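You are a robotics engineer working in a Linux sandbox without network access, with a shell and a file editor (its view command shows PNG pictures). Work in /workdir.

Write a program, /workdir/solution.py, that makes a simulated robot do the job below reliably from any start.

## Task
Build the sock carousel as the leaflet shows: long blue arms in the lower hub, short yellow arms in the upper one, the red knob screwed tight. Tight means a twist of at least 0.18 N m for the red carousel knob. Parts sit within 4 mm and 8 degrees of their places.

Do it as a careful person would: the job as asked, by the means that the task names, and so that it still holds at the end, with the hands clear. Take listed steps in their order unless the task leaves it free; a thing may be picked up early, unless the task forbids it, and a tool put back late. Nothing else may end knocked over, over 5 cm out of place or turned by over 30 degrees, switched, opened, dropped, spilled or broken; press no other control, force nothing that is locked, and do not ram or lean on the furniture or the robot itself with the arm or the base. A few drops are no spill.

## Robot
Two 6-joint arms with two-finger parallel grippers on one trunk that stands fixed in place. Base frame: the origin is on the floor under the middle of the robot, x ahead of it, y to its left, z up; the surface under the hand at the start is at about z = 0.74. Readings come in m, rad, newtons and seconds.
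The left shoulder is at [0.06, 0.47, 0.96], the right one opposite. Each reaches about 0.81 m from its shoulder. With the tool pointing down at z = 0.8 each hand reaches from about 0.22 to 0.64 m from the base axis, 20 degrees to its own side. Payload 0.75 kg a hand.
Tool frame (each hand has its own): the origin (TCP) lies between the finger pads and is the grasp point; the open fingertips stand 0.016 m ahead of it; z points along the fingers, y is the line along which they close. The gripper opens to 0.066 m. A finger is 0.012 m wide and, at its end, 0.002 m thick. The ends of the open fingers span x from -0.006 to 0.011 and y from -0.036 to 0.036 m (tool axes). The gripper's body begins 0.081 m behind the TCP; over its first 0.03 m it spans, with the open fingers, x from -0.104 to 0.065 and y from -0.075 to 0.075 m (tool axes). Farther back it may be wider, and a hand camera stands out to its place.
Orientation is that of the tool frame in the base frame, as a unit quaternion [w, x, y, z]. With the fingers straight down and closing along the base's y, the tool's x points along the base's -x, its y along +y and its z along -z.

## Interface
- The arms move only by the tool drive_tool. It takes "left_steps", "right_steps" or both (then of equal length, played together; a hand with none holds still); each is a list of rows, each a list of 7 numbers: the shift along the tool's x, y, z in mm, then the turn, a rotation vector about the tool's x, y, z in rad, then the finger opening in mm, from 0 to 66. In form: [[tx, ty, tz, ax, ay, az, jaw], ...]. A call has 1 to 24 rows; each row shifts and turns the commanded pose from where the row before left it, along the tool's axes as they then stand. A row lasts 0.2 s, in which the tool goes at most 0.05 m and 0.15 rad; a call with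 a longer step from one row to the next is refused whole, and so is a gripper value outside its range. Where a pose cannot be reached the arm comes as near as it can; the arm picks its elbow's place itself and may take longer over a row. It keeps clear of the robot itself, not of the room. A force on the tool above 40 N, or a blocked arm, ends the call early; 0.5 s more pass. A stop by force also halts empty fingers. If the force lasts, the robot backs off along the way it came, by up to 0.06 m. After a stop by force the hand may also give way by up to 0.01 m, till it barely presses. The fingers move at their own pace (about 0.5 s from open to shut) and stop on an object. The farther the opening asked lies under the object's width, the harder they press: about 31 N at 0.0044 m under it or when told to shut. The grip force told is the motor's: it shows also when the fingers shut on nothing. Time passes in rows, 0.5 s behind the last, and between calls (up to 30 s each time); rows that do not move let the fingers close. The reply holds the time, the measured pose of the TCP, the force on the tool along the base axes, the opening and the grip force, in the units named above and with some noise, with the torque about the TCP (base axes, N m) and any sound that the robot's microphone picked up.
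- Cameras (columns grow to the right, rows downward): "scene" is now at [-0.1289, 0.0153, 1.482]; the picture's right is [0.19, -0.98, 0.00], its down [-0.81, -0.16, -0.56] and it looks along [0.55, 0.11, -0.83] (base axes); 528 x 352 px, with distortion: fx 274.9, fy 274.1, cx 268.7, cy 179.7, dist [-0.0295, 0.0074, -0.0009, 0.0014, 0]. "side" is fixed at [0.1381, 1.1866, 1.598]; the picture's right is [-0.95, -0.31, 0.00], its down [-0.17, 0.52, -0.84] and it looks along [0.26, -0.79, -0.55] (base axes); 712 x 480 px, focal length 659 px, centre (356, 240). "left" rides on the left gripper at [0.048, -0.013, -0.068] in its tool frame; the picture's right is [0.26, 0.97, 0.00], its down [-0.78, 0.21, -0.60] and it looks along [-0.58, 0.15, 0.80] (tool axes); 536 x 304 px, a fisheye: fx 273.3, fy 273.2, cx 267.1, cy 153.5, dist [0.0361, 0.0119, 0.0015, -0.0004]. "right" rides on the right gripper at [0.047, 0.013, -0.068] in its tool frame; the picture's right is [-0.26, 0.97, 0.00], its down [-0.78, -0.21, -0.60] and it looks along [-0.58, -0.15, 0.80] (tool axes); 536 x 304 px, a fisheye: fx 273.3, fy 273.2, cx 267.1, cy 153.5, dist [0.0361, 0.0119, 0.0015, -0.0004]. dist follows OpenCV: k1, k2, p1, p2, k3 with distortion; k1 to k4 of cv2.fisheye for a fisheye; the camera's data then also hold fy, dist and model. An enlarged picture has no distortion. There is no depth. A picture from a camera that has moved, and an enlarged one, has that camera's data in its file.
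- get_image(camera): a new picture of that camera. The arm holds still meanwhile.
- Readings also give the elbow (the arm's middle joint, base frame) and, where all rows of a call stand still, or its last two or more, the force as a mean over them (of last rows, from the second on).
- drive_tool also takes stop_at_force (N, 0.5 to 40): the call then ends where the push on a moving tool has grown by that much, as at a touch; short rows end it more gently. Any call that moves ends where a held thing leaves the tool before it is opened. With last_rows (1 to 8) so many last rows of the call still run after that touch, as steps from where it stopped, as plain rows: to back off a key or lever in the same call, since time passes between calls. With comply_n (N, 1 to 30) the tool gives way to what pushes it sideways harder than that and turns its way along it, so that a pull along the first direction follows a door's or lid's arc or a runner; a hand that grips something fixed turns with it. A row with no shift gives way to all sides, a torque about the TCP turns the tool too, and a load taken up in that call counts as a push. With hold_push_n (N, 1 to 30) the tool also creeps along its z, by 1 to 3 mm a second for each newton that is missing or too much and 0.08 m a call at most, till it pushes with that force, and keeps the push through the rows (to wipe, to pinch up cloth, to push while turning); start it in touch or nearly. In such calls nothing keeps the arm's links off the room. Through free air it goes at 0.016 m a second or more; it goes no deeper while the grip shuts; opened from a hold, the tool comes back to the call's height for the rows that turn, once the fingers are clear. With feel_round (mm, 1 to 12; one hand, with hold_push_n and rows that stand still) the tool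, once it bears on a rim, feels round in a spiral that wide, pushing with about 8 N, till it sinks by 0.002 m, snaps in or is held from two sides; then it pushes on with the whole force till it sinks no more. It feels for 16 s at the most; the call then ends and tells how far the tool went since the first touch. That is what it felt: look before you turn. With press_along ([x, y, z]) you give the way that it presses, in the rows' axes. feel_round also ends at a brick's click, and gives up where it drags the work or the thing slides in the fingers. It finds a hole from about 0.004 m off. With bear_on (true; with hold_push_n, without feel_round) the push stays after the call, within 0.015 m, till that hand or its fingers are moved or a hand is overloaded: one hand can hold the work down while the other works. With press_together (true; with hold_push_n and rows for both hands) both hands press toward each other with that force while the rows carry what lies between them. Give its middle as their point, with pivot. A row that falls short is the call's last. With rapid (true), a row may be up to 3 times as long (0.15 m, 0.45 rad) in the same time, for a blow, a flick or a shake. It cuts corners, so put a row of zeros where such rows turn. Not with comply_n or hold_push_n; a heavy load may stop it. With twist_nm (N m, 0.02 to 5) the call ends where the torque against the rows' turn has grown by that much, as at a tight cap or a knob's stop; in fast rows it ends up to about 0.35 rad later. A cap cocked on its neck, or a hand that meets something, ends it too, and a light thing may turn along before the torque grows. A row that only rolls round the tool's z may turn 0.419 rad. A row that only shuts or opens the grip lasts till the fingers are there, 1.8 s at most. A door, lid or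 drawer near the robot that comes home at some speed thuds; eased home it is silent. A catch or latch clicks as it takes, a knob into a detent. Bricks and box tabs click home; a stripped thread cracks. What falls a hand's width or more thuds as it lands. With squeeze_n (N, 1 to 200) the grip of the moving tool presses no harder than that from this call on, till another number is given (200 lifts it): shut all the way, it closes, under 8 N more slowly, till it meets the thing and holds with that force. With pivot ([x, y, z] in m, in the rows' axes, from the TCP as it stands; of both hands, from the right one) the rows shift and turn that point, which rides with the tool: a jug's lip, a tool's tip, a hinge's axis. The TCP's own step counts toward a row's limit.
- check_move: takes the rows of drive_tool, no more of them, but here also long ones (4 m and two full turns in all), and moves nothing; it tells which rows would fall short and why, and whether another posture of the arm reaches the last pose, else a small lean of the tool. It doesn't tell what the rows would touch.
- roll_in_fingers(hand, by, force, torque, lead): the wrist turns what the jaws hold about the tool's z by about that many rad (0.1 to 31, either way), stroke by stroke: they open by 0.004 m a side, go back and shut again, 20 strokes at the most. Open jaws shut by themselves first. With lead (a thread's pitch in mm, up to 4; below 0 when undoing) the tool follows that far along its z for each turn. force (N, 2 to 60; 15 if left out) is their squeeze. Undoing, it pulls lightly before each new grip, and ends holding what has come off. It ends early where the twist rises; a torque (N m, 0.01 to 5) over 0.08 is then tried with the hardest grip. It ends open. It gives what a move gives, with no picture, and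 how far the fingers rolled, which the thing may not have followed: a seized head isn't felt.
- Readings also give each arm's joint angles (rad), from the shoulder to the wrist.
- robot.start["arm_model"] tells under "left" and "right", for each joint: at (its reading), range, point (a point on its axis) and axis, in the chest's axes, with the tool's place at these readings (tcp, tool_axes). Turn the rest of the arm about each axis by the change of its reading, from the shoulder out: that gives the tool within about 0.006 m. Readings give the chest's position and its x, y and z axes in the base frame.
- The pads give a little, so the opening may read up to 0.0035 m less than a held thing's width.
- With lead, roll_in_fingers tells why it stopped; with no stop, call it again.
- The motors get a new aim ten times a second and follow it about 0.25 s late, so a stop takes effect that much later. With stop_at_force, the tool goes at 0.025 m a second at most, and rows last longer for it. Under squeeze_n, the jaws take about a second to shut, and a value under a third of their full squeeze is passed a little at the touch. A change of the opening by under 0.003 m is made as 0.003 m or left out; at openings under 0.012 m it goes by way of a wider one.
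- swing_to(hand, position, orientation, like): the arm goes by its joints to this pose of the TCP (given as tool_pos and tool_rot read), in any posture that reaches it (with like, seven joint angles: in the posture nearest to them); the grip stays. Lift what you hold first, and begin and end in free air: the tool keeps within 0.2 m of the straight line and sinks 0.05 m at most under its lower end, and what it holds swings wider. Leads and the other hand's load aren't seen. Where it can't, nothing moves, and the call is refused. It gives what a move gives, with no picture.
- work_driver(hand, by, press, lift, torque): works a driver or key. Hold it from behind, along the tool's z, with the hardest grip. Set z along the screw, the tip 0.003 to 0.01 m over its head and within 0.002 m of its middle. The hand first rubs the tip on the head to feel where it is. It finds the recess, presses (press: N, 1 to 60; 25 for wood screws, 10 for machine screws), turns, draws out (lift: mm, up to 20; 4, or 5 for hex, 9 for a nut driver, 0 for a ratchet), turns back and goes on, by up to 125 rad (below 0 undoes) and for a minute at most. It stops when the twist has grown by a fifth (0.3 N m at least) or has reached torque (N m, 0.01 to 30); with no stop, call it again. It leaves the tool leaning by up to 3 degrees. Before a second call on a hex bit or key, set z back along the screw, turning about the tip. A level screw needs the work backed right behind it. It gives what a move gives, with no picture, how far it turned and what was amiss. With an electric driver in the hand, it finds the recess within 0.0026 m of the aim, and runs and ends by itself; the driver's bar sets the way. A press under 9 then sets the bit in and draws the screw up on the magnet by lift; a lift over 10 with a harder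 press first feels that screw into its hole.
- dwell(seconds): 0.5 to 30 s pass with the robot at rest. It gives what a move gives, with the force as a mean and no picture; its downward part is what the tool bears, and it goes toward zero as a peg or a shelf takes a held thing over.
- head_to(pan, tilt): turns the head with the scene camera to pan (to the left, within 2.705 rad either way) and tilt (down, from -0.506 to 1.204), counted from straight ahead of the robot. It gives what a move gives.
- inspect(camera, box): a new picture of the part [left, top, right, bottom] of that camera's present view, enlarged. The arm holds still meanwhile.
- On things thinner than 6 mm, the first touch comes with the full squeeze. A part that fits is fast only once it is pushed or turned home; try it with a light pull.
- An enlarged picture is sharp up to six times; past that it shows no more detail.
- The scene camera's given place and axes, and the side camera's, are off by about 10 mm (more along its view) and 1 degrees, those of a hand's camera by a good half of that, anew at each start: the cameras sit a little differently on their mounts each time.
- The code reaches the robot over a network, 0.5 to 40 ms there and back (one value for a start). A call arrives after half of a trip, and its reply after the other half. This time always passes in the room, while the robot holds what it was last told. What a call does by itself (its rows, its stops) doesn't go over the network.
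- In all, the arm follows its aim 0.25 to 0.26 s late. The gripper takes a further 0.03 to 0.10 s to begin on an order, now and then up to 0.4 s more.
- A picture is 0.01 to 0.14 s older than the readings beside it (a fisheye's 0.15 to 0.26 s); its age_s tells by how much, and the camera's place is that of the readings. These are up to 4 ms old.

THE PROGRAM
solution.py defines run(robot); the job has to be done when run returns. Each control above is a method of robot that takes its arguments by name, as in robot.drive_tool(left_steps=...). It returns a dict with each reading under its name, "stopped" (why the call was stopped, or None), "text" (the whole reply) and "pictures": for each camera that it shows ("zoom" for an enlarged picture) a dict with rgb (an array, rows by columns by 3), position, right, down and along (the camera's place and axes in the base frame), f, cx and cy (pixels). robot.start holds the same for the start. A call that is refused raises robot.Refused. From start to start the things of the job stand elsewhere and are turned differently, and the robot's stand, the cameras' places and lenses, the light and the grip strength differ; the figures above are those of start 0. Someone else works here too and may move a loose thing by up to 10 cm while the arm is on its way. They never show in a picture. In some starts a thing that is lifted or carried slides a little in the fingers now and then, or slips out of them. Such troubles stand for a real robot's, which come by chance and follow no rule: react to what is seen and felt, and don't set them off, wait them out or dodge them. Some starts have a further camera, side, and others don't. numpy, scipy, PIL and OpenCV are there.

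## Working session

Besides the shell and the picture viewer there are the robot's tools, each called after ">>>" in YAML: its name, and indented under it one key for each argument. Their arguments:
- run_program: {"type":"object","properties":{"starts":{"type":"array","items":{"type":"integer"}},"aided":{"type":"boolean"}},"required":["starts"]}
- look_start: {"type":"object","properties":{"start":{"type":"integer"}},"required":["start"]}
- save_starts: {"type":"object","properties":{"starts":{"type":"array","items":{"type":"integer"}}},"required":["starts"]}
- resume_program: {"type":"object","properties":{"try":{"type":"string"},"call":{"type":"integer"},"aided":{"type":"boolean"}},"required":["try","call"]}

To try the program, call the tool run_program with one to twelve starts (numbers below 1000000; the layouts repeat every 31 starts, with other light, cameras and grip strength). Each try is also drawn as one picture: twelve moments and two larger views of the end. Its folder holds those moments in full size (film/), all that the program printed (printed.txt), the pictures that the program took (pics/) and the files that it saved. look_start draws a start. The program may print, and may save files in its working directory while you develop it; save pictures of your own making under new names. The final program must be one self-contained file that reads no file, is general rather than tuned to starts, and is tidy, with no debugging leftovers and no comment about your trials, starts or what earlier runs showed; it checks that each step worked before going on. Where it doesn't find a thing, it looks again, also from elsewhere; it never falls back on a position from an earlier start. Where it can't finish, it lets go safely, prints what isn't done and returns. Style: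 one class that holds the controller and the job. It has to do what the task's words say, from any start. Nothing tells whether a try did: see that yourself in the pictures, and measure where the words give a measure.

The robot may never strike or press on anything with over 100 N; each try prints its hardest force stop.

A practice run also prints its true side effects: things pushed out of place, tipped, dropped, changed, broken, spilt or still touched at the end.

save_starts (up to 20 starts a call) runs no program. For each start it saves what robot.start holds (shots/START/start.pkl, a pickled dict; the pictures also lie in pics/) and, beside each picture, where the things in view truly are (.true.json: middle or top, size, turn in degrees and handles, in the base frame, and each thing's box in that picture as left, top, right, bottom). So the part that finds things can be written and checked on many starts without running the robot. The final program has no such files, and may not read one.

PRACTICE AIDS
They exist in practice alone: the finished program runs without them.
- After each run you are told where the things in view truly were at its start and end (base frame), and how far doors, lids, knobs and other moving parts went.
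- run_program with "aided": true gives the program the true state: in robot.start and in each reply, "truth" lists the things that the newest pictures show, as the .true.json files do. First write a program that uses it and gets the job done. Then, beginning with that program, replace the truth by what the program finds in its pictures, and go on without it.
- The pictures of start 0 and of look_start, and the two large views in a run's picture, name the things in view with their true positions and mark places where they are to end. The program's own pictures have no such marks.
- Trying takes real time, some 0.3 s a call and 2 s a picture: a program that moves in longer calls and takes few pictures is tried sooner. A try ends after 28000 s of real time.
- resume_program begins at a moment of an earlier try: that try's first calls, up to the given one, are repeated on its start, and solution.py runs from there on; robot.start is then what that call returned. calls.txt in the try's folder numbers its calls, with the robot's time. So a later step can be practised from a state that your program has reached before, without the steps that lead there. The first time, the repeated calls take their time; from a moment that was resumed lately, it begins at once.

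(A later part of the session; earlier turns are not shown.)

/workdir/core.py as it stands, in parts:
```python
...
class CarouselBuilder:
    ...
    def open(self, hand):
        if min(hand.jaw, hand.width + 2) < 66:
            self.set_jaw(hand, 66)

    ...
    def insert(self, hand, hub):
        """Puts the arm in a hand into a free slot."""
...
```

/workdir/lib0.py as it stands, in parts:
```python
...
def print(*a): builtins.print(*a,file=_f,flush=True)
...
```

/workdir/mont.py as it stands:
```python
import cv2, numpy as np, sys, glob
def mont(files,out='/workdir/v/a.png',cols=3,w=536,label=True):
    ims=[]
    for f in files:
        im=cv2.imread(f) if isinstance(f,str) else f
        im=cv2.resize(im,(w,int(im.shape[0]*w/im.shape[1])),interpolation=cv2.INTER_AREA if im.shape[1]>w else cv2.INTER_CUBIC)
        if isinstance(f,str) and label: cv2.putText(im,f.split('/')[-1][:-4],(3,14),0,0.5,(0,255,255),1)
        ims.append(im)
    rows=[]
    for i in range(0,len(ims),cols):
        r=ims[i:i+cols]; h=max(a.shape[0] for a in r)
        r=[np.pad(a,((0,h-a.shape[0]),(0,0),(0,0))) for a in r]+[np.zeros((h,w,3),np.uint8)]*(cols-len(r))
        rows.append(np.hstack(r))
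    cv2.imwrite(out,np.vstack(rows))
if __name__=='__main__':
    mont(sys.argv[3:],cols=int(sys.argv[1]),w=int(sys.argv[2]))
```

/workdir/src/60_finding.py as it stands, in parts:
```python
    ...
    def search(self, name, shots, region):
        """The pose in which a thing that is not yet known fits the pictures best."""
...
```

```bash
cd /workdir && python3 - <<'E'
import re,glob,numpy as np
rows=[]
for f in sorted(glob.glob('/workdir/runs/029*/log.txt')):
    L=open(f).read().split('\n')
    for i,l in enumerate(L):
        if l.startswith('  jaw') and '(0,' in l and '(0, ' in l:
            j=i-1; blk=[]
            while L[j].startswith('  creep') or L[j].startswith(' deeper') or L[j].startswith('HELD'):
                blk.insert(0,L[j]); j-=1
            if L[j].startswith('  glide'):
                ex=[float(re.search(r'ex ([\d.]+)',b).group(1)) for b in blk if 'creep' in b]
                deep=any('deeper' in b for b in blk)
                rows.append((max(ex[:-1] if deep else ex),deep,f.split('/')[-2],i+1,ex,l[:60],[b for b in blk if 'deeper' in b]))
print(len(rows),np.percentile([r[0] for r in rows],[50,80,90,95]))
for r in sorted(rows,key=lambda r:-r[0])[:14]: print(r[1:])
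print()
for r in rows:
    if r[1]: print(r[2:])
E
```

```text
189 [1.8  2.5  3.1  4.02]
(True, '029_start87', 730, [0.4, 2.3, 2.1, 3.7, 8.1, 12.2, 12.1], '  jaw right (0, 200) 0.0 25.6 [ 0.1 -0.   0.2]', [' deeper [2.6 2.7 6. ]'])
(False, '029_start87', 635, [2.4, 1.4, 2.0, 5.5, 6.2], '  jaw left (0, 200) 7.0 33.3 [-2.7 -2.8 -1.4]', [])
(False, '029_start87', 52, [2.8, 2.9, 1.7, 2.2, 2.4, 2.3, 5.5, 4.2], '  jaw left (0, 200) 22.7 33.0 [-0.3  0.9  0. ]', [])
(True, '029_start85', 596, [0.1, 0.7, 1.4, 2.8, 4.2, 5.2, 17.6], '  jaw right (0, 200) 9.0 20.3 [ 0.4 -0.1  0.1]', [' deeper [0.1 1.2 1.9]'])
(False, '029_start87', 34, [1.9, 5.1, 4.0, 3.4], '  jaw left (0, 20) 9.9 20.9 [ 0.4 -0.4  0.3]', [])
(False, '029_start77', 650, [1.8, 4.7, 0.3, 1.0, 3.7, 4.9, 4.9], '  jaw left (0, 200) 6.8 29.9 [ 0.6 -0.3  1.1]', [])
(False, '029_start87', 342, [4.6, 3.4, 0.5, 2.8, 2.5], '  jaw right (0, 200) 7.0 33.2 [ 0.8 -0.5 -1. ]', [])
(False, '029_start83', 94, [1.1, 1.2, 1.4, 2.3, 4.4, 3.9], '  jaw left (0, 200) 21.7 33.3 [ 0.1 -1.2  0.7]', [])
(False, '029_start87', 222, [1.3, 0.5, 1.3, 4.2, 2.6, 0.2], '  jaw left (0, 200) 7.0 32.9 [1.3 0.2 2.2]', [])
(False, '029_start85', 211, [3.6, 4.1, 3.9, 0.4, 0.3], '  jaw left (0, 200) 7.0 20.2 [-0.2  0.1 -0.2]', [])
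(False, '029_start85', 50, [0.9, 3.9, 1.3, 1.8, 1.2, 1.3], '  jaw left (0, 200) 22.7 19.9 [ 0.3 -0.3 -0.2]', [])
(False, '029_start88', 157, [0.5, 3.6, 2.9, 0.3, 1.5, 1.1], '  jaw left (0, 200) 7.0 33.2 [ 2.  -1.   0.1]', [])
(False, '029_start85', 100, [3.5, 3.1, 3.2, 0.2], '  jaw left (0, 200) 56.6 20.1 [-0.3  0.2 -0.4]', [])
(False, '029_start88', 312, [0.1, 3.5, 0.8, 0.0, 0.1, 1.6, 0.7, 2.1], '  jaw left (0, 200) 6.8 32.6 [1.8 0.6 1.6]', [])

('029_start77', 276, [0.0, 0.9, 1.0, 1.6], '  jaw left (0, 200) 10.4 29.6 [ 0.1 -0.3 -0. ]', [' deeper [-1.1  0.9 -1.5]'])
('029_start77', 321, [0.8, 1.9, 0.4, 3.9], '  jaw left (0, 200) 10.4 30.0 [0.7 0.4 0.5]', [' deeper [-1.5  0.3 -0.9]'])
('029_start77', 579, [0.0, 1.1, 0.7, 2.0, 1.6, 0.1, 0.4, 1.3], '  jaw right (0, 200) 7.0 30.3 [ 0.3 -0.1  0.3]', [' deeper [ 0.1  1.  -3.6]'])
('029_start78', 514, [0.6, 1.2, 1.6, 1.0], '  jaw right (0, 200) 9.7 20.9 [-0.   0.2  0.3]', [' deeper [-0.6 -0.7 -3.2]'])
('029_start79', 169, [0.1, 0.9, 1.3, 2.5], '  jaw left (0, 200) 8.8 19.8 [ 0.1  0.7 -0. ]', [' deeper [ 1.9 -1.4  3.8]'])
('029_start79', 641, [0.6, 0.1, 0.3, 1.6], '  jaw right (0, 200) 9.0 20.1 [ 0.2 -0.1  0.2]', [' deeper [-0.8  0.2 -3.2]'])
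('029_start81', 639, [1.4, 1.9, 0.6, 0.1, 1.1, 1.0], '  jaw right (0, 200) 9.0 24.9 [0.8 0.2 0.5]', [' deeper [2.  0.7 0.3]'])
('029_start83', 54, [3.0, 1.0, 0.8, 0.5], '  jaw right (0, 200) 6.7 33.5 [-0.1 -0.   0.3]', [' deeper [-1.3 -2.  -1.8]'])
('029_start83', 416, [2.5, 1.3, 0.1, 1.6, 1.1, 0.0], '  jaw left (0, 200) 8.9 32.9 [ 0.  -1.1  1.7]', [' deeper [-2.8 -1.3 -6. ]'])
('029_start83', 713, [1.4, 0.7, 1.5, 1.4, 0.8, 2.2], '  jaw right (0, 200) 6.7 33.6 [ 0.1 -0.   0.2]', [' deeper [-1.9 -0.4 -1.9]'])
('029_start85', 432, [2.5, 0.5, 0.7, 2.2], '  jaw right (0, 200) 10.4 20.0 [0.  0.2 0.2]', [' deeper [0.5 0.3 1.2]'])
('029_start85', 596, [0.1, 0.7, 1.4, 2.8, 4.2, 5.2, 17.6], '  jaw right (0, 200) 9.0 20.3 [ 0.4 -0.1  0.1]', [' deeper [0.1 1.2 1.9]'])
('029_start87', 333, [1.3, 0.4, 0.5, 1.5, 2.8], '  jaw left (0, 200) 9.0 33.1 [0.4 0.1 0.3]', [' deeper [ 2.2  0.7 -0.8]'])
('029_start87', 624, [2.3, 1.7, 0.8, 0.6], '  jaw right (0, 200) 6.7 33.2 [ 0.2 -0.8  0.9]', [' deeper [-0.6 -0.8 -3.6]'])
('029_start87', 674, [0.6, 1.2, 2.0, 1.9], '  jaw right (0, 200) 10.2 32.8 [0.  0.  0.1]', [' deeper [-0.3  0.2 -3.9]'])
('029_start87', 730, [0.4, 2.3, 2.1, 3.7, 8.1, 12.2, 12.1], '  jaw right (0, 200) 0.0 25.6 [ 0.1 -0.   0.2]', [' deeper [2.6 2.7 6. ]'])
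```

```bash
cd /workdir && sed -n 486,720p runs/029_start87/log.txt | grep -v "^ observe\|^ height" | cut -c1-190
```

```text
  creep [ -0.1  -0.2 -11.3] cmd [ -0.4  -0.  -13.8] -> [-0.3 -0.4  1.3] F [2.1, 3.9, 4.8] ex 8.1
  creep [ -0.1  -0.2 -11.3] cmd [ -0.4  -0.  -11.3] -> [-0.  -0.4 -1.6] F [3.3, 5.3, 5.7] ex 9.2
 sink True 31.8 of 33.9 extra calls 0
  creep [ 0.  0. -5.] cmd [-0.2  0.1 -5. ] -> [ 0.1  0.2 -0.4] F [3.5, 5.0, 6.1] ex 10.0
 sink True 4.6 of 5.0 extra calls 0
  glide right [427.  93. 974.] miss [ 1.1 -0.7 -0.1] [0.1 0.2 0.1] q [57. 47. 57.  4. 24. -5.] F [7.1, 11.5, -1.6] w 65.9
confirm yellow hub True
CHECKPOINT 10 call 889 t 1134.0 real 2275 cpu 205 mem 343
STEP 11 arm 1 of the yellow hub
 examine 144 yellow arm 0.88 [ 561.4 -192.7  772.1] hd 0 tilt 6
plan yellow arm [ 561. -193.  772.] ('right', 'left', (38, 4.7, -30, 0), (72, 4.7, 45, 0), 'room 0.4 cost 89', array([ 34.,  61.,  59., -32.,  42.,  53.])) 8.9s
 locate 146 arm 0.67 44 [ 561.4  -193.78  772.13] [ 0.02 -1.11 -0.12  0.   -0.04  0.36]
  glide right [ 596. -192.  809.] miss [ 0.2 -0.4 -2.4] [-0.   0.1  0.1] q [ 34.  58.  59. -31.  44.  51.] F [1.8, 2.5, 2.9] w 28.2
  creep [ 0.1 -0.4 -7.4] cmd [ 0.3 -0.7 -7.6] -> [0.6 0.3 2.2] F [-3.0, -0.4, 3.3] ex 0.7
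  creep [0.6 0.3 1.2] cmd [2.2 0.9 4.7] -> [-0.8 -0.2 -0.2] F [-10.0, -6.2, 1.2] ex 0.9
  creep [-0.8 -0.2 -8.2] cmd [ -3.7   1.3 -12.7] -> [-0.7  0.2 -0.6] F [0.6, -0.7, 2.9] ex 2.5
  creep [-0.7  0.2 -8.6] cmd [-0.7  0.2 -8.6] -> [ 0.4 -0.   1.1] F [3.2, 0.8, 2.7] ex 1.8
  jaw right (0, 200) 9.9 33.1 [0.2 1.2 0.1]
  glide right [ 596. -191.  829.] miss [-0.  -1.2  2.7] [-0.1 -0.4  0.3] q [ 34.  57.  57. -29.  47.  49.] F [-1.4, -0.2, -5.9] w 27.8
PRINT Setback: the yellow arm was missed. ['add_arm', 'fetch', 'pick_up', 'take']
 locate 147 foot 0.58 24 [442.21 113.88 739.95] [-1.1  -6.19 -0.05  0.09  0.01  0.  ]
 find_turn 148 [0.36 0.89 0.98 0.94 0.45 0.96] [64.  59.3 62.6 62.1 62.9 61.7]
 examine 150 yellow arm 0.89 [ 561.7 -236.   772.5] hd 1 tilt 8
plan yellow arm [ 562. -236.  772.] ('right', 'left', (46, 4.7, -45, 180), (72, 4.7, 30, 180), 'room -0.1 cost 93', array([ 32.,  56.,  78., -74.,  28., -89.])) 10.7s
 locate 152 arm 0.92 98 [ 561.62 -236.16  772.46] [-0.1  -0.19 -0.03 -0.    0.01 -0.04]
  glide right [ 598. -234.  805.] miss [-0.5 -1.  -0.5] [-0.2 -0.2  0. ] q [ 32.  53.  78. -70.  28. -94.] F [-2.8, -2.0, 2.7] w 27.8
  creep [-0.5 -1.  -5.5] cmd [-1.3 -2.7 -6.9] -> [-0.6  0.2 -1.9] F [1.0, 1.0, 3.1] ex 2.6
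  creep [-0.6  0.2 -2.9] cmd [-1.6  2.2 -2.8] -> [0.8 0.1 2.7] F [-1.7, -1.8, 2.5] ex 1.3
  creep [ 0.8  0.1 -5.3] cmd [ 4.4 -0.1 -2.3] -> [ 0.2  0.2 -1. ] F [-7.1, -4.2, 3.5] ex 0.3
  creep [ 0.2  0.2 -9. ] cmd [-0.6  2.6 -8.9] -> [-0.3  0.8  1.7] F [-6.4, -4.2, 3.4] ex 0.9
  creep [-0.3  0.8  0.7] cmd [ 6.8  0.6 24.4] -> [ 0.4 -1.1  0.3] F [-1.3, -0.6, -4.3] ex 1.0
  creep [ 0.4 -1.1  0.3] cmd [-1.8 -1.7 -1.3] -> [-0.8 -1.2 -1.1] F [6.6, 4.4, -5.7] ex 1.8
  jaw right (0, 200) 7.0 33.1 [ 0.4 -0.3  1.7]
  glide right [ 600. -233.  830.] miss [-0.7 -0.4 -0.8] [-0.1 -0.3  0.1] q [  32.   50.   76.  -60.   30. -106.] F [1.1, 0.9, -5.8] w 7.0
meeting [ 48.  23.  97. -30.  32. 139.] [ 424. -150.  930.] 0.5s
meeting [ 48.  23.  97. -30.  32. 139.] [ 424. -150.  930.] 0.8s
  glide left [ 407. -102.  900.] miss [ 0.5 -0.4 -0.2] [-0.  -0.1  0. ] q [-58.  53.  77.   3. -26.  32.] F [-5.8, 8.7, 3.2] w 27.8
  creep [ 2.9 -4.6 -1.4] cmd [ 2.9 -4.6 -1.5] -> [-0.3 -0.   0.1] F [-4.9, 8.8, 3.2] ex 0.8
  creep [ 4.  -7.6 -2.1] cmd [ 4.  -7.6 -2.1] -> [-0.4  0.2 -0.4] F [-5.1, 9.3, 2.5] ex 1.2
  creep [ 3.5 -6.5 -2.4] cmd [ 3.5 -6.5 -2.4] -> [ 0.3 -0.6  1.6] F [-5.7, 10.1, 2.3] ex 0.7
  creep [ 0.8 -1.4  1.3] cmd [ 0.8 -1.5  1.3] -> [-0.4 -0.1 -0.3] F [-5.8, 9.8, 3.1] ex 1.0
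  jaw left (0, 200) 7.0 32.7 [-0.4 -0.5 -0.2]
  glide right [ 376. -166.  930.] miss [-1.3 -1.6 -1.2] [ 0.1  0.1 -0. ] q [ 52.  16. 105. -33.  33. 145.] F [5.9, 5.9, -2.0] w 22.7
enter left yellow arm cost=8.0 heading=139.0 q=[-44.   8. 100.   2.  42.  -3.] low=[-44.  11. 105.   2.  34.  -4.] slot=3 turn=0.0
 refused swing_to it found no way there; nothing moved
 refused left [-64.  39.  73. -29.  -8.  63.] -> [-44.   7.  95.   2.  48.  -3.] [ 372.  176. 1028.] room 60 other [-14. -17. 111.  -0.  75.   1.]
  glide left [372. 176. 998.] miss [ 0.1 -0.2  1.2] [-0.   0.1  0.2] q [-44.   8. 100.   2.  42.  -4.] F [0.3, -0.5, 3.1] w 7.0
  creep [ -2.    6.3 -12. ] cmd [-1.9  6.5 -5.6] -> [-0.2  2.1 -3.1] F [2.9, -3.1, 2.8] ex 0.5
  creep [-0.7 -4.  -5.8] cmd [ -2.   -5.4 -12.2] -> [ 0.7  0.3 -2.1] F [0.8, 0.0, 3.9] ex 1.1
  creep [ 0.7  0.3 -4.1] cmd [ 2.1  1.8 -4.1] -> [-0.3  0.  -0.4] F [0.2, -0.3, 3.7] ex 1.2
  creep [-0.2 -0.1 -6.4] cmd [-0.8 -0.7 -6.3] -> [-0.1 -0.4  0.1] F [1.0, -1.5, 4.7] ex 1.7
  creep [-0.1 -0.3 -4. ] cmd [-0.5 -0.7 -4. ] -> [-0.6 -0.5 -0.2] F [1.7, -1.8, 4.5] ex 1.9
 sink True 10.4 of 10.4 extra calls 0
  creep [-0.2 -0.2 -3.9] cmd [-0.2 -0.2 -3.9] -> [-0.   0.   0.2] F [1.3, -0.2, 3.4] ex 1.4
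  creep [-0.   0.  -3.9] cmd [-0.   0.  -3.9] -> [ 0.1  0.2 -0.2] F [0.0, 0.2, 3.9] ex 1.4
  creep [ 0.1  0.2 -3.9] cmd [ 1.5  1.7 -3.9] -> [0.3 0.6 0.5] F [0.0, -1.4, 4.6] ex 0.8
  creep [ 0.4  0.5 -3.9] cmd [ 0.4  0.5 -3.9] -> [-0.3  1.  -2.8] F [-0.7, 0.1, 5.8] ex 2.3
 sink False 13.4 of 15.5 extra calls 0
  glide left [350. 195. 997.] miss [-0.1 -0.3 -0.9] [ 0.1  0.4 -0.2] q [-44.   3. 105.   1.  43.  -3.] F [0.6, -1.3, -5.5] w 17.9
confirm yellow arm True
CHECKPOINT 11 call 995 t 1283.0 real 2584 cpu 239 mem 343
STEP 12 arm 2 of the yellow hub
 examine 160 yellow arm 0.88 [ 561.4 -195.1  772.2] hd 1 tilt 6
plan yellow arm [ 561. -195.  772.] ('right', 'left', (38, 4.7, -30, 0), (72, 4.7, 45, 0), 'room 2.0 cost 86', array([28., 56., 71., -6., 21., 36.])) 11.4s
 locate 162 arm 0.99 111 [ 560.77 -195.48  772.18] [-0.66 -0.39 -0.04 -0.   -0.01  0.13]
  glide right [ 595. -197.  809.] miss [-0.7 -1.7 -4.3] [0.4 0.1 0.1] q [28. 53. 71. -5. 24. 35.] F [2.2, 1.1, 3.5] w 27.5
  creep [-0.7 -1.7 -9.3] cmd [-0.5 -2.4 -9.6] -> [-0.6  1.   3.4] F [1.4, 0.7, 3.3] ex 1.7
  creep [-0.6  1.   2.4] cmd [ 2.8  5.5 15.1] -> [0.4 1.4 1.2] F [-6.1, -4.0, 0.1] ex 1.1
  creep [ 0.4  1.4 -6.8] cmd [ -3.9  -0.9 -18.9] -> [-0.3 -1.1 -1.4] F [3.0, 1.6, 3.3] ex 0.2
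  creep [-0.3 -1.1 -2.4] cmd [ 0.7 -3.2 -2.4] -> [-0.1 -0.5 -0.2] F [1.9, 1.7, 4.1] ex 0.9
  creep [-0.1 -0.5 -7.2] cmd [ 0.  -0.6 -7.2] -> [0.1 0.7 0.2] F [-1.6, -0.4, 5.1] ex 1.1
  jaw right (0, 200) 9.9 33.0 [ 0.7 -0.8  0. ]
  glide right [ 596. -197.  829.] miss [0.3 0.7 3. ] [ 0.  -0.3 -0.2] q [28. 51. 70. -5. 26. 35.] F [-0.5, -1.1, -5.8] w 27.8
PRINT Setback: the yellow arm was missed. ['add_arm', 'fetch', 'pick_up', 'take']
 locate 163 foot 0.65 43 [441.66 113.99 740.31] [ 1.15 -0.7   0.31  0.14  0.03  0.  ]
 find_turn 164 [0.32 0.88 0.92 0.97 0.46 0.95] [62.  58.8 62.3 61.8 62.5 61.5]
 find_turn 166 [0.79 0.94] [65.7 66.2]
 examine 168 yellow arm 0.88 [ 561.8 -194.3  772.2] hd 1 tilt 5
plan yellow arm [ 562. -194.  772.] ('right', 'left', (38, 4.7, -30, 0), (72, 4.7, 45, 0), 'room 0.7 cost 85', array([ 34.,  61.,  60., -31.,  41.,  52.])) 11.2s
 locate 170 arm 0.66 43 [ 561.72 -195.15  772.22] [-0.11 -0.85 -0.08  0.   -0.03  0.26]
  glide right [ 596. -193.  809.] miss [ 0.1 -0.6 -0.1] [ 0.1 -0.1 -0.2] q [ 34.  58.  60. -29.  43.  50.] F [2.8, 2.4, 2.7] w 27.8
  creep [ 0.1 -0.6 -5.1] cmd [ 0.5 -1.5 -5.1] -> [-0.6  0.9  0.3] F [2.1, 2.9, 3.0] ex 0.7
  creep [-0.6  0.9 -8.7] cmd [ 1.1  4.6 -4.7] -> [0.  0.4 0.8] F [-8.9, -7.5, 2.1] ex 1.0
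  creep [ 0.   0.4 -7.2] cmd [ 0.5  1.1 -7. ] -> [0.4 0.1 0.1] F [-9.0, -6.3, 3.2] ex 1.0
  jaw right (0, 200) 7.0 33.2 [1.4 0.7 1. ]
  glide right [ 597. -193.  833.] miss [-0.2  0.7  1. ] [-0.3  0.1  0.3] q [ 34.  56.  58. -29.  47.  48.] F [-0.5, -0.7, -5.2] w 7.0
meeting [ 63.  47. 100.  45. -72. -52.] [424. -60. 930.] 1.0s
  glide left [421. -30. 984.] miss [-0.7 -0.9  0.3] [ 0.2  0.  -0.2] q [-59.  43.  54.  19.  51. -90.] F [-6.8, 10.0, -1.9] w 27.8
  creep [ 1.8 -2.5 -3.7] cmd [ 1.8 -2.6 -3.7] -> [-1.4  1.4 -0.3] F [-8.3, 9.5, -2.9] ex 0.3
  creep [-0.9  1.1 -1.1] cmd [-6.2  3.3 10.6] -> [ 1.5 -0.5  1.2] F [6.8, -8.4, 1.0] ex 2.1
  creep [ 5.4 -3.1 -5.2] cmd [ 10.5  -5.5 -16.1] -> [ 0.7  0.4 -2.8] F [-6.9, 11.1, -1.2] ex 0.6
  creep [ 1.2  0.1 -3.6] cmd [-0.1  3.1 -4.4] -> [-0.4 -0.7  0.9] F [2.2, -3.4, 3.6] ex 0.2
  creep [ 3.  -3.  -4.8] cmd [ 4.2 -5.1 -4.8] -> [-0.7 -0.1 -0.4] F [-8.1, 10.7, -3.4] ex 1.0
  jaw left (0, 200) 6.7 32.9 [ 0.1 -0.6 -0.1]
  glide right [376. -78. 923.] miss [ 0.2 -0.8  0.6] [-0.3  0.3  0.4] q [ 68.  46. 108.  49. -78. -50.] F [2.9, 5.5, -6.8] w 22.7
enter left yellow arm cost=29.0 heading=66.0 q=[-16.  41.  59. -45.  89. -77.] low=[-16.  44.  64. -45.  83. -72.] slot=2 turn=0.0
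  glide left [482. 207. 995.] miss [-0.7 -0.2  0.8] [ 0.  -0.3 -0.2] q [-15.  42.  59. -45.  89. -76.] F [1.8, -0.2, 3.4] w 6.7
  glide left [481. 216. 989.] miss [-0.8  0.3  1.5] [ 0.1 -0.1  0.5] q [-15.  40.  62. -45.  86. -75.] F [12.9, -2.4, -0.9] w 6.7
  creep [-0.9  0.5 -7.7] cmd [-1.   0.3 -9.2] -> [ 1.6 -0.5  1.7] F [12.7, -2.7, 0.5] ex 0.0
  creep [ 1.3 -5.8 -1.9] cmd [-0.8 -8.7 -6.3] -> [ 1.1  2.  -1.3] F [8.4, -0.8, 0.1] ex 0.0
  creep [ 1.1  2.  -3.3] cmd [  3.    4.5 -10.5] -> [-1.4 -0.6 -1.6] F [3.8, -1.5, 2.2] ex 0.5
  creep [-1.4 -0.6 -2.6] cmd [-3.1 -3.1  1.8] -> [ 0.9 -1.1  0.7] F [7.7, -1.6, 0.9] ex 0.2
  creep [ 0.9 -1.1 -0.1] cmd [ 4.6 -2.1 -3.4] -> [-2.1  1.1 -1.7] F [-10.6, 2.5, -0.9] ex 0.0
  creep [-2.1  1.1 -2.4] cmd [-5.9  5.2  8.1] -> [ 1.3 -1.6  1.4] F [10.2, -2.7, -0.9] ex 0.0
  creep [ 1.5 -1.2 -2.1] cmd [  1.3  -4.2 -10.7] -> [ 0.8  1.3 -0.6] F [7.0, -1.1, 1.5] ex 0.5
  creep [ 0.5  0.6 -4. ] cmd [  2.3   3.1 -10.5] -> [ 0.  -0.   0.3] F [2.3, -0.8, 3.2] ex 0.1
 sink True 5.8 of 6.1 extra calls 0
  creep [ 0.8 -0.3 -4.1] cmd [-0.6 -1.9 -4.1] -> [ 0.1 -0.3 -2.4] F [0.9, -0.6, 3.7] ex 0.0
 sink False 1.7 of 16.5 extra calls -3
  creep [ 0.2 -0.1 -4.7] cmd [-0.2 -0.5 -4.7] -> [-0.4  0.1 -0.4] F [1.5, 0.5, 3.2] ex 0.9
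  creep [-0.4  0.1 -4.7] cmd [-0.1  0.5 -4.7] -> [-1.   0.2 -0.2] F [1.3, -0.3, 3.1] ex 3.0
  creep [-0.9  0.3 -4.7] cmd [-0.6  0.7 -4.7] -> [ 0.5  0.4 -1.5] F [2.6, -0.8, 5.4] ex 2.2
 sink True 12.6 of 14.2 extra calls 0
  glide left [491. 245. 989.] miss [-0.7 -0.5 -1.9] [-0.  -0.1  0. ] q [-11.  40.  62. -45.  88. -71.] F [-1.1, -0.4, -3.9] w 17.9
confirm yellow arm True
CHECKPOINT 12 call 1107 t 1444.4 real 2917 cpu 277 mem 343
STEP 13 arm 3 of the yellow hub
 examine 179 yellow arm 0.89 [ 521.2 -143.   750.5] hd -107 tilt 98
plan yellow arm [ 521. -143.  751.] ('right', 'left', (80, -11, 15, 180), (30, 4.7, -30, 0), 'room 4.8 cost 39', array([  27.,   60.,   59.,    5.,   66., -138.])) 3.9s
 locate 181 arm 0.72 44 [ 520.53 -144.88  750.53] [ 2.04  0.    0.08 -0.   -0.07  0.01]
  glide right [ 506. -224.  790.] miss [-0.1  0.6 -0.5] [ 0.1 -0.1  0.1] q [  27.   58.   59.    5.   68. -138.] F [2.6, 1.9, 3.3] w 28.5
  creep [-0.1  0.6 -5.5] cmd [-0.9  2.1 -5.6] -> [0.6 1.  0.3] F [3.0, 1.4, 3.1] ex 2.3
  creep [ 0.6  1.  -8.7] cmd [ 3.8  2.7 -5.3] -> [ 0.  -0.2  0.9] F [-9.7, -5.6, 2.2] ex 1.7
  creep [ 0.  -0.2 -7.1] cmd [ 1.6 -1.5 -7.2] -> [-0.5 -0.5 -0.4] F [-7.3, -3.4, 2.4] ex 0.8
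  creep [ 0.6 -0.2 -4.5] cmd [ 0.6 -0.2 -4.5] -> [ 0.4  0.2 -0.5] F [-8.2, -4.4, 2.8] ex 0.6
 deeper [-0.6 -0.8 -3.6]
  jaw right (0, 200) 6.7 33.2 [ 0.2 -0.8  0.9]
  glide right [ 507. -225.  811.] miss [ 1.1 -0.1  0.8] [-0.   0.1 -0.1] q [  27.   57.   57.    5.   73. -137.] F [-1.6, -1.0, -4.8] w 6.7
meeting [ 45.  44. 108. -11. -68. -55.] [424. -60. 930.] 1.4s
 refused swing_to it found no way there; nothing moved
 refused right [ 36.  43.  82.  -1.  10. -99.] -> [ 45.  44. 108. -11. -68. -55.] [424. -60. 930.] room 60 other [-11.  39.  62. -44.  88. -71.]
  glide left [ 438.  -53. 1011.] miss [-0.1  1.5 -1.3] [-0.  -0.   0.1] q [-55.  43.  53.   4.  39.  -9.] F [0.6, -1.0, 4.2] w 27.8
  creep [-0.1  1.5 -6.3] cmd [ 0.2  2.  -3.3] -> [ 0.4 -0.3  1.4] F [1.4, -4.1, 3.2] ex 2.4
  creep [ 0.4 -0.3  0.4] cmd [ 1.4 -1.7  3.7] -> [ 0.4 -0.2 -1.4] F [-9.1, 9.6, -2.6] ex 1.4
  creep [ 0.4 -0.2 -9.4] cmd [ -0.3   1.2 -15.2] -> [ 0.2 -0.4 -0.4] F [1.3, -3.4, 4.6] ex 2.0
  creep [ 0.2 -0.4 -8.4] cmd [ 0.4 -0.3 -8.4] -> [ 0.5 -0.5 -2.2] F [-0.6, -2.4, 4.2] ex 5.5
  creep [ 0.5 -0.5 -3.2] cmd [ 0.6 -0.4 -3.2] -> [ 0.3 -0.2 -0.7] F [-0.5, -1.4, 3.9] ex 6.2
  jaw left (0, 200) 7.0 33.3 [-2.7 -2.8 -1.4]
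  glide right [ 394. -101.  921.] miss [-0.3 -1.6  1. ] [0.2 0.  0.2] q [ 43.  42. 119. -12. -76. -56.] F [4.1, 5.1, -6.7] w 23.0
enter left yellow arm cost=21.0 heading=-74.0 q=[ -42.   45.   42.   -8.   81. -148.] low=[ -42.   45.   50.   -8.   73. -146.] slot=0 turn=0.0
 refused swing_to it found no way there; nothing moved
 refused left [-54.  43.  58.   3.  34.  -9.] -> [ -42.   46.   35.   -8.   88. -148.] [ 454.   76. 1031.] room 60 other [-14. -17. 112.  -0.  75.   1.]
  glide left [ 454.   76. 1001.] miss [ 0.3 -0.6  1.5] [-0.2 -0.3 -0.1] q [ -42.   44.   43.   -8.   80. -147.] F [12.1, -10.3, 2.6] w 6.7
  glide left [452.  78. 996.] miss [-0.6  0.3  1.4] [-0.1 -0.1  0.1] q [ -41.   42.   48.  -10.   76. -146.] F [11.8, -10.7, 3.0] w 6.7
  creep [-0.6  0.4 -7.6] cmd [-2.8 -1.8 -7.5] -> [ 0.6 -0.1  0.1] F [11.7, -9.8, 2.9] ex 0.7
  creep [-0.1 -1.9 -4.1] cmd [-0.1 -1.9 -7.3] -> [-0.5 -0.6  0.3] F [10.1, -7.7, 1.5] ex 1.0
  creep [-0.5 -0.6 -1.7] cmd [-0.5 -0.6 -2.1] -> [1.1 0.2 1.2] F [10.2, -7.9, 1.9] ex 0.3
  creep [1.1 0.2 0.2] cmd [ 5.8  0.1 -4.8] -> [-0.3  1.1 -1.8] F [-5.6, 4.4, -3.9] ex 1.8
  creep [-0.3  1.1 -2.6] cmd [-2.8  3.3  2.3] -> [ 0.5 -0.9  1.6] F [10.8, -9.9, 2.5] ex 0.4
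  creep [ 0.5 -0.9  0.9] cmd [ 0.9 -5.2 -3.8] -> [-0.2 -0.2  0.1] F [-3.8, 4.0, -3.1] ex 3.4
  creep [-0.2 -0.1 -3.4] cmd [-2.8  2.1 -0.7] -> [-0.6  0.2 -1.7] F [8.7, -6.6, 2.3] ex 0.2
  creep [-0.6  0.  -4. ] cmd [-0.6 -0.1 -3.7] -> [ 0.1  0.5 -1.3] F [9.3, -6.8, 2.0] ex 0.3
 sink True 4.3 of 7.4 extra calls 0
  creep [ 0.3  0.1 -4.8] cmd [ 2.4  2.4 -6.4] -> [-0.2  0.4 -0.9] F [7.1, -6.9, 3.0] ex 1.2
  creep [-0.2  0.2 -4.8] cmd [-0.2  0.2 -5.3] -> [0.1 0.2 0.5] F [8.1, -7.5, 2.5] ex 0.6
  creep [ 0.1  0.1 -4.8] cmd [ 0.4  0.5 -6.1] -> [ 0.2  0.6 -0.1] F [8.0, -8.4, 2.6] ex 0.8
  creep [ 0.3  0.3 -4.8] cmd [ 0.2  0.4 -6.4] -> [ 0.1  0.7 -0.6] F [10.7, -9.9, 7.2] ex 1.3
 sink True 17.8 of 19.3 extra calls 0
  glide left [ 445.   91. 1005.] miss [ 0.8 -0.6  0.1] [-0.2 -0.1  0. ] q [ -41.   37.   55.  -11.   73. -144.] F [-0.1, -0.8, -5.2] w 17.9
confirm yellow arm True
CHECKPOINT 13 call 1185 t 1542.0 real 3116 cpu 294 mem 343
STEP 14 arm 4 of the yellow hub
 examine 189 yellow arm 0.92 [ 554.4 -386.4  750.4] hd 85 tilt 90
plan yellow arm [ 554. -386.  750.] ('right', 'left', (0, -11, 0, 180), (54, 4.7, -30, 180), 'room 8.0 cost 34', array([10., 54., 71.,  0., 55., 14.])) 3.6s
 locate 191 arm 0.88 67 [ 554.54 -386.49  750.39] [-0.11 -0.    0.1   0.    0.15 -0.  ]
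  glide right [ 546. -386.  786.] miss [-0.   0.7  1.3] [-0.1  0.1 -0.3] q [10. 52. 71.  0. 57. 14.] F [1.4, -1.1, 3.6] w 31.0
  creep [-0.   0.7 -3.7] cmd [-0.5  1.4 -3.9] -> [-0.2 -0.1 -1. ] F [2.4, 0.5, 2.6] ex 0.6
  creep [ -0.2  -0.1 -10. ] cmd [ -0.1  -0.5 -10. ] -> [ 1.2  0.3 -0.1] F [-0.3, -0.3, 2.7] ex 1.2
  creep [ 1.2  0.3 -8.1] cmd [ 5.2  1.6 -4.8] -> [0.1 0.2 1.3] F [-9.6, -2.3, 1.6] ex 2.0
  creep [-0.   0.  -4.5] cmd [ 1.2  0.2 -4.5] -> [-0.3 -0.  -0.6] F [-9.4, -1.5, 3.3] ex 1.9
 deeper [-0.3  0.2 -3.9]
  jaw right (0, 200) 10.2 32.8 [0.  0.  0.1]
  glide right [ 546. -386.  804.] miss [0.8 0.4 0.8] [ 0.   0.  -0.2] q [10. 51. 70.  0. 61. 14.] F [0.4, -0.2, -4.8] w 10.2
meeting [ 27.  31. 103. -59. -29.  13.] [ 494. -150.  930.] 2.4s
 refused swing_to it found no way there; nothing moved
 refused right [ 18.  35.  83. -19.  24.   3.] -> [ 27.  31. 103. -59. -29.  13.] [ 494. -150.  930.] room 60 other [ -41.   36.   54.  -11.   73. -144.]
  glide left [ 440. -108.  935.] miss [-0.4 -1.7 -1.4] [-0.1  0.   0.2] q [-61.  54.  69. -35. -26.  -1.] F [-6.7, 9.4, 2.2] w 27.8
  creep [ 3.  -5.2 -2.4] cmd [ 3.  -5.3 -2.6] -> [-0.8  1.1 -0.5] F [-6.9, 8.2, 1.5] ex 1.7
  creep [ 5.4 -5.3 -2.3] cmd [ 5.6 -5.1 -2.3] -> [ 0.5 -0.   1.7] F [-6.2, 9.7, 3.2] ex 0.9
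  creep [ 1.1 -0.7  1.5] cmd [ 1.1 -0.7  1.5] -> [-0.2  0.1 -0.1] F [-7.8, 10.2, 2.4] ex 0.9
  creep [ 4.6 -4.8 -1.5] cmd [ 4.7 -4.7 -1.5] -> [-0.2 -0.2  1.3] F [-6.1, 9.7, 2.5] ex 1.0
  jaw left (0, 200) 7.7 33.0 [-0.3 -0.8 -0. ]
  glide right [ 464. -191.  949.] miss [ 0.2 -1.2 -2.4] [-0.1  0.3  0. ] q [ 24.  22. 113. -62. -33.  13.] F [5.9, 3.8, -3.4] w 26.2
enter left yellow arm cost=28.0 heading=-150.0 q=[ -65.   41.   58.   45.   87. -100.] low=[ -65.   44.   64.   45.   81. -106.] slot=4 turn=0.0
 refused swing_to it found no way there; nothing moved
 refused left [-60.  59.  61. -39. -23.   3.] -> [-63.  37.  67.   3.  37. -47.] [339. -63. 978.] room 60 other [-14. -17. 112.  -0.  75.   1.]
  glide left [391.  88. 996.] miss [0.9 1.1 0.5] [-0.1 -0.  -0.4] q [ -65.   41.   58.   45.   86. -100.] F [0.2, -2.8, 3.4] w 6.7
  glide left [390.  90. 989.] miss [1.4 0.4 2.9] [ 0.3  0.1 -0.2] q [ -66.   42.   60.   45.   87. -105.] F [-0.3, 3.3, 0.0] w 6.7
  creep [ 1.5  0.1 -6.2] cmd [ 4.   0.7 -6.2] -> [-1.2  0.2 -2.3] F [0.2, -2.3, 3.1] ex 1.0
  creep [-0.3 -6.9 -3.6] cmd [ -2.  -11.1   0.9] -> [ 0.7  0.4 -3.1] F [-4.6, 11.4, -0.9] ex 0.5
  creep [ 0.7  0.4 -5.1] cmd [ 2.4  4.4 -6.8] -> [-1.1  0.6  0.8] F [1.7, -3.3, 2.9] ex 0.1
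  creep [-1.1  0.6 -0.2] cmd [-4.2  0.1  5.4] -> [ 0.7 -0.9  0.9] F [2.2, -1.4, -0.8] ex 0.0
  creep [ 0.7 -0.9  0.1] cmd [ 5.1 -3.1 -4.7] -> [-0.8  2.4 -0.7] F [-5.5, 10.3, -1.5] ex 0.1
  creep [-0.8  2.4 -1.4] cmd [-2.7  6.4 11.4] -> [ 0.5 -1.1 -0.2] F [4.5, -9.7, 0.1] ex 2.2
  creep [ 0.6 -1.  -3.8] cmd [  1.4  -2.4 -15.1] -> [-0.2 -1.2  2.2] F [2.0, -6.2, 2.7] ex 0.3
  creep [ 0.1 -1.  -4. ] cmd [ -2.1  -2.9 -10. ] -> [ 0.4 -0.7 -0.1] F [0.0, 0.1, 2.1] ex 0.7
 sink True 9.6 of 7.8 extra calls 0
  creep [ 0.5 -0.8 -4.4] cmd [ 2.1  0.9 -4.4] -> [ 0.3 -0.3 -2.3] F [1.3, 0.2, 3.8] ex 2.0
 sink False 2.1 of 13.3 extra calls -2
  creep [ 0.1 -0.2 -3.6] cmd [ 0.6  0.2 -3.6] -> [-1.   0.1 -1.3] F [0.8, -1.8, 4.5] ex 2.2
  creep [-0.6  0.3 -3.6] cmd [-2.4 -1.4 -3.7] -> [ 0.1 -0.   1.3] F [1.1, -1.5, 3.7] ex 1.6
  creep [ 0.1 -0.  -3.6] cmd [ 1.9  1.7 -3.5] -> [-1.   0.1 -2. ] F [-0.1, -2.0, 6.1] ex 2.2
 sink True 9.0 of 10.9 extra calls 0
  glide left [362.  65. 989.] miss [ 1.3  1.2 -1.1] [-0.  -0.3  0.2] q [ -70.   45.   54.   45.   92. -106.] F [-4.6, 11.8, -2.5] w 17.9
confirm yellow arm True
CHECKPOINT 14 call 1269 t 1648.8 real 3368 cpu 315 mem 343
STEP 15 arm 5 of the yellow hub
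 examine 200 yellow arm 0.72 [682.2 -69.4 739.8] hd -165 tilt 87
plan yellow arm [682. -69. 740.] ('right', 'left', (63, 4.7, 30, 0), (30, 4.7, -15, 180), 'room 0.4 cost 83', array([  37.,   75.,   37.,  -13.,   40., -149.])) 0.9s
 locate 202 arm 0.54 11 [683.9  -69.4  739.76] [-1.63  0.03 -0.47 -0.   -0.03 -0.  ]
  glide right [613. -89. 775.] miss [ 0.5  0.5 -0. ] [-0.   0.1  0. ] q [  37.   73.   37.  -12.   42. -150.] F [-11.2, -8.7, 3.4] w 23.0
  creep [-0.2  0.1 -5. ] cmd [-3.8 -1.  -8.9] -> [-0.5  0.  -0.9] F [4.1, 3.0, 2.3] ex 0.4
```

```bash
cd /workdir && sed -n 720,770p runs/029_start87/log.txt | cut -c1-190; cd runs/029_start87; ls 2[0-2]*.jpg; python3 ../../mont.py 3 700 200_exam.jpg 201_exam.jpg 202_arm.jpg $(ls 2[0-1]*_exam.jpg | sed -n 3,4p) $(ls *_survey.jpg | sed -n 4p)
```

```text
  creep [-0.2  0.1 -5. ] cmd [-3.8 -1.  -8.9] -> [-0.5  0.  -0.9] F [4.1, 3.0, 2.3] ex 0.4
  creep [-0.4  0.1 -9.9] cmd [ -0.9  -0.3 -12. ] -> [0.7 1.1 1.7] F [1.0, 0.7, 2.5] ex 2.3
  creep [-0.3  0.4  0.8] cmd [2.  2.2 5.5] -> [-0.1  0.6  0.4] F [-15.2, -10.6, 2.6] ex 2.1
  creep [-0.4  0.3 -6.6] cmd [ 0.3  0.8 -6. ] -> [-1.8 -0.4 -4.6] F [-11.4, -9.9, 5.5] ex 3.7
  creep [-0.7  0.5 -5.6] cmd [-0.4  0.5 -5.4] -> [-1.7  0.  -4.7] F [-7.4, -7.4, 6.7] ex 8.1
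  creep [-0.8  0.7 -4.7] cmd [-0.8  0.7 -4.7] -> [-2.2 -0.5 -3.8] F [-9.8, -9.2, 9.6] ex 12.2
HELDUP right
HELDUP right
  creep [-0.1  0.2 -4.5] cmd [-0.1  0.2 -4.5] -> [-2.3 -1.3 -2.9] F [-9.9, -9.6, 11.2] ex 12.1
 deeper [2.6 2.7 6. ]
  jaw right (0, 200) 0.0 25.6 [ 0.1 -0.   0.2]
  glide right [611. -89. 795.] miss [0.4 3.1 0.5] [0.2 0.  0.1] q [  37.   70.   38.  -12.   43. -151.] F [10.7, 8.0, -4.9] w 23.0
PRINT Setback: the yellow arm was missed. ['add_arm', 'fetch', 'pick_up', 'take']
 locate 203 foot 0.51 4 [441.75 112.88 740.46] [ 0.74 -1.47  0.46  0.16  0.07  0.  ]
 find_turn 204 [0.24 0.62 0.91 0.75 0.31 0.96] [61.6 60.9 62.7 60.9 63.2 62.3]
 find_turn 206 [0.66 0.96 1.   0.94 0.88] [70.7 70.7 71.8 70.3 70.3]
 examine 208 yellow arm 0.79 [684.  -74.  739.7] hd -170 tilt 87
plan yellow arm [684. -74. 740.] None 0.8s
PRINT Setback: the yellow arm cannot be taken. ['add_arm', 'fetch', 'move_aside', 'pick_up']
 locate 210 foot 0.57 19 [442.54 112.91 739.97] [ 1.53 -1.45 -0.03  0.15  0.05  0.  ]
 find_turn 211 [0.3  0.77 0.92 0.65 0.39 0.97] [62.2 59.8 63.1 60.3 63.4 62.6]
 find_turn 213 [0.67 0.94 1.   0.92 0.87] [70.5 70.7 71.3 70.2 69.9]
 examine 215 yellow arm 0.96 [682.9 -74.9 742.9] hd -169 tilt 105
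plan yellow arm [683. -75. 743.] None 0.9s
PRINT Setback: the yellow arm cannot be taken. ['add_arm', 'fetch', 'move_aside', 'pick_up']
 locate 217 foot 0.58 22 [442.49 112.89 739.92] [ 1.47 -1.46 -0.08  0.14  0.02  0.  ]
 find_turn 218 [0.3  0.77 0.92 0.64 0.4  0.97] [62.  59.4 63.  60.2 63.3 62.6]
 find_turn 220 [0.68 0.95 1.   0.93 0.88] [70.4 70.6 71.1 70.  69.8]
 examine 222 yellow arm 0.96 [683.  -74.9 743. ] hd -170 tilt 105
plan yellow arm [683. -75. 743.] None 0.9s
PRINT Setback: the yellow arm cannot be taken. ['add_arm', 'fetch', 'move_aside', 'pick_up']
 locate 224 foot 0.62 34 [441.95 113.78 740.42] [ 0.93 -0.57  0.42  0.11  0.03  0.  ]
 find_turn 225 [0.32 0.77 0.92 0.64 0.41 0.97] [61.5 59.5 62.7 60.  63.2 62.6]
 find_turn 227 [0.67 0.95 1.   0.93 0.88] [70.3 70.7 71.1 70.  69.7]
 examine 229 yellow arm 0.95 [683.  -74.8 743.1] hd -170 tilt 105
plan yellow arm [683. -75. 743.] None 0.9s
PRINT Setback: the yellow arm cannot be taken. ['add_arm', 'fetch', 'move_aside', 'pick_up']
FAILED Traceback (most recent call last):
  File "/workdir/exp.py", line 111, in go
    log('STEP',k,step[0]); b.persist(*step[1:]); b.checkpoint(k)
                           ~~~~~~~~~^^^^^^^^^^^
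  File "/workdir/core.py", line 2538, in persist
    raise RuntimeError("too many setbacks")
RuntimeError: too many setbacks

200_exam.jpg
201_exam.jpg
202_arm.jpg
203_foot.jpg
204_turn.jpg
205_turn.jpg
206_turn.jpg
207_turn.jpg
208_exam.jpg
209_exam.jpg
210_foot.jpg
211_turn.jpg
212_turn.jpg
213_turn.jpg
214_turn.jpg
215_exam.jpg
216_exam.jpg
217_foot.jpg
218_turn.jpg
219_turn.jpg
220_turn.jpg
221_turn.jpg
222_exam.jpg
223_exam.jpg
224_foot.jpg
225_turn.jpg
226_turn.jpg
227_turn.jpg
228_turn.jpg
229_exam.jpg
```

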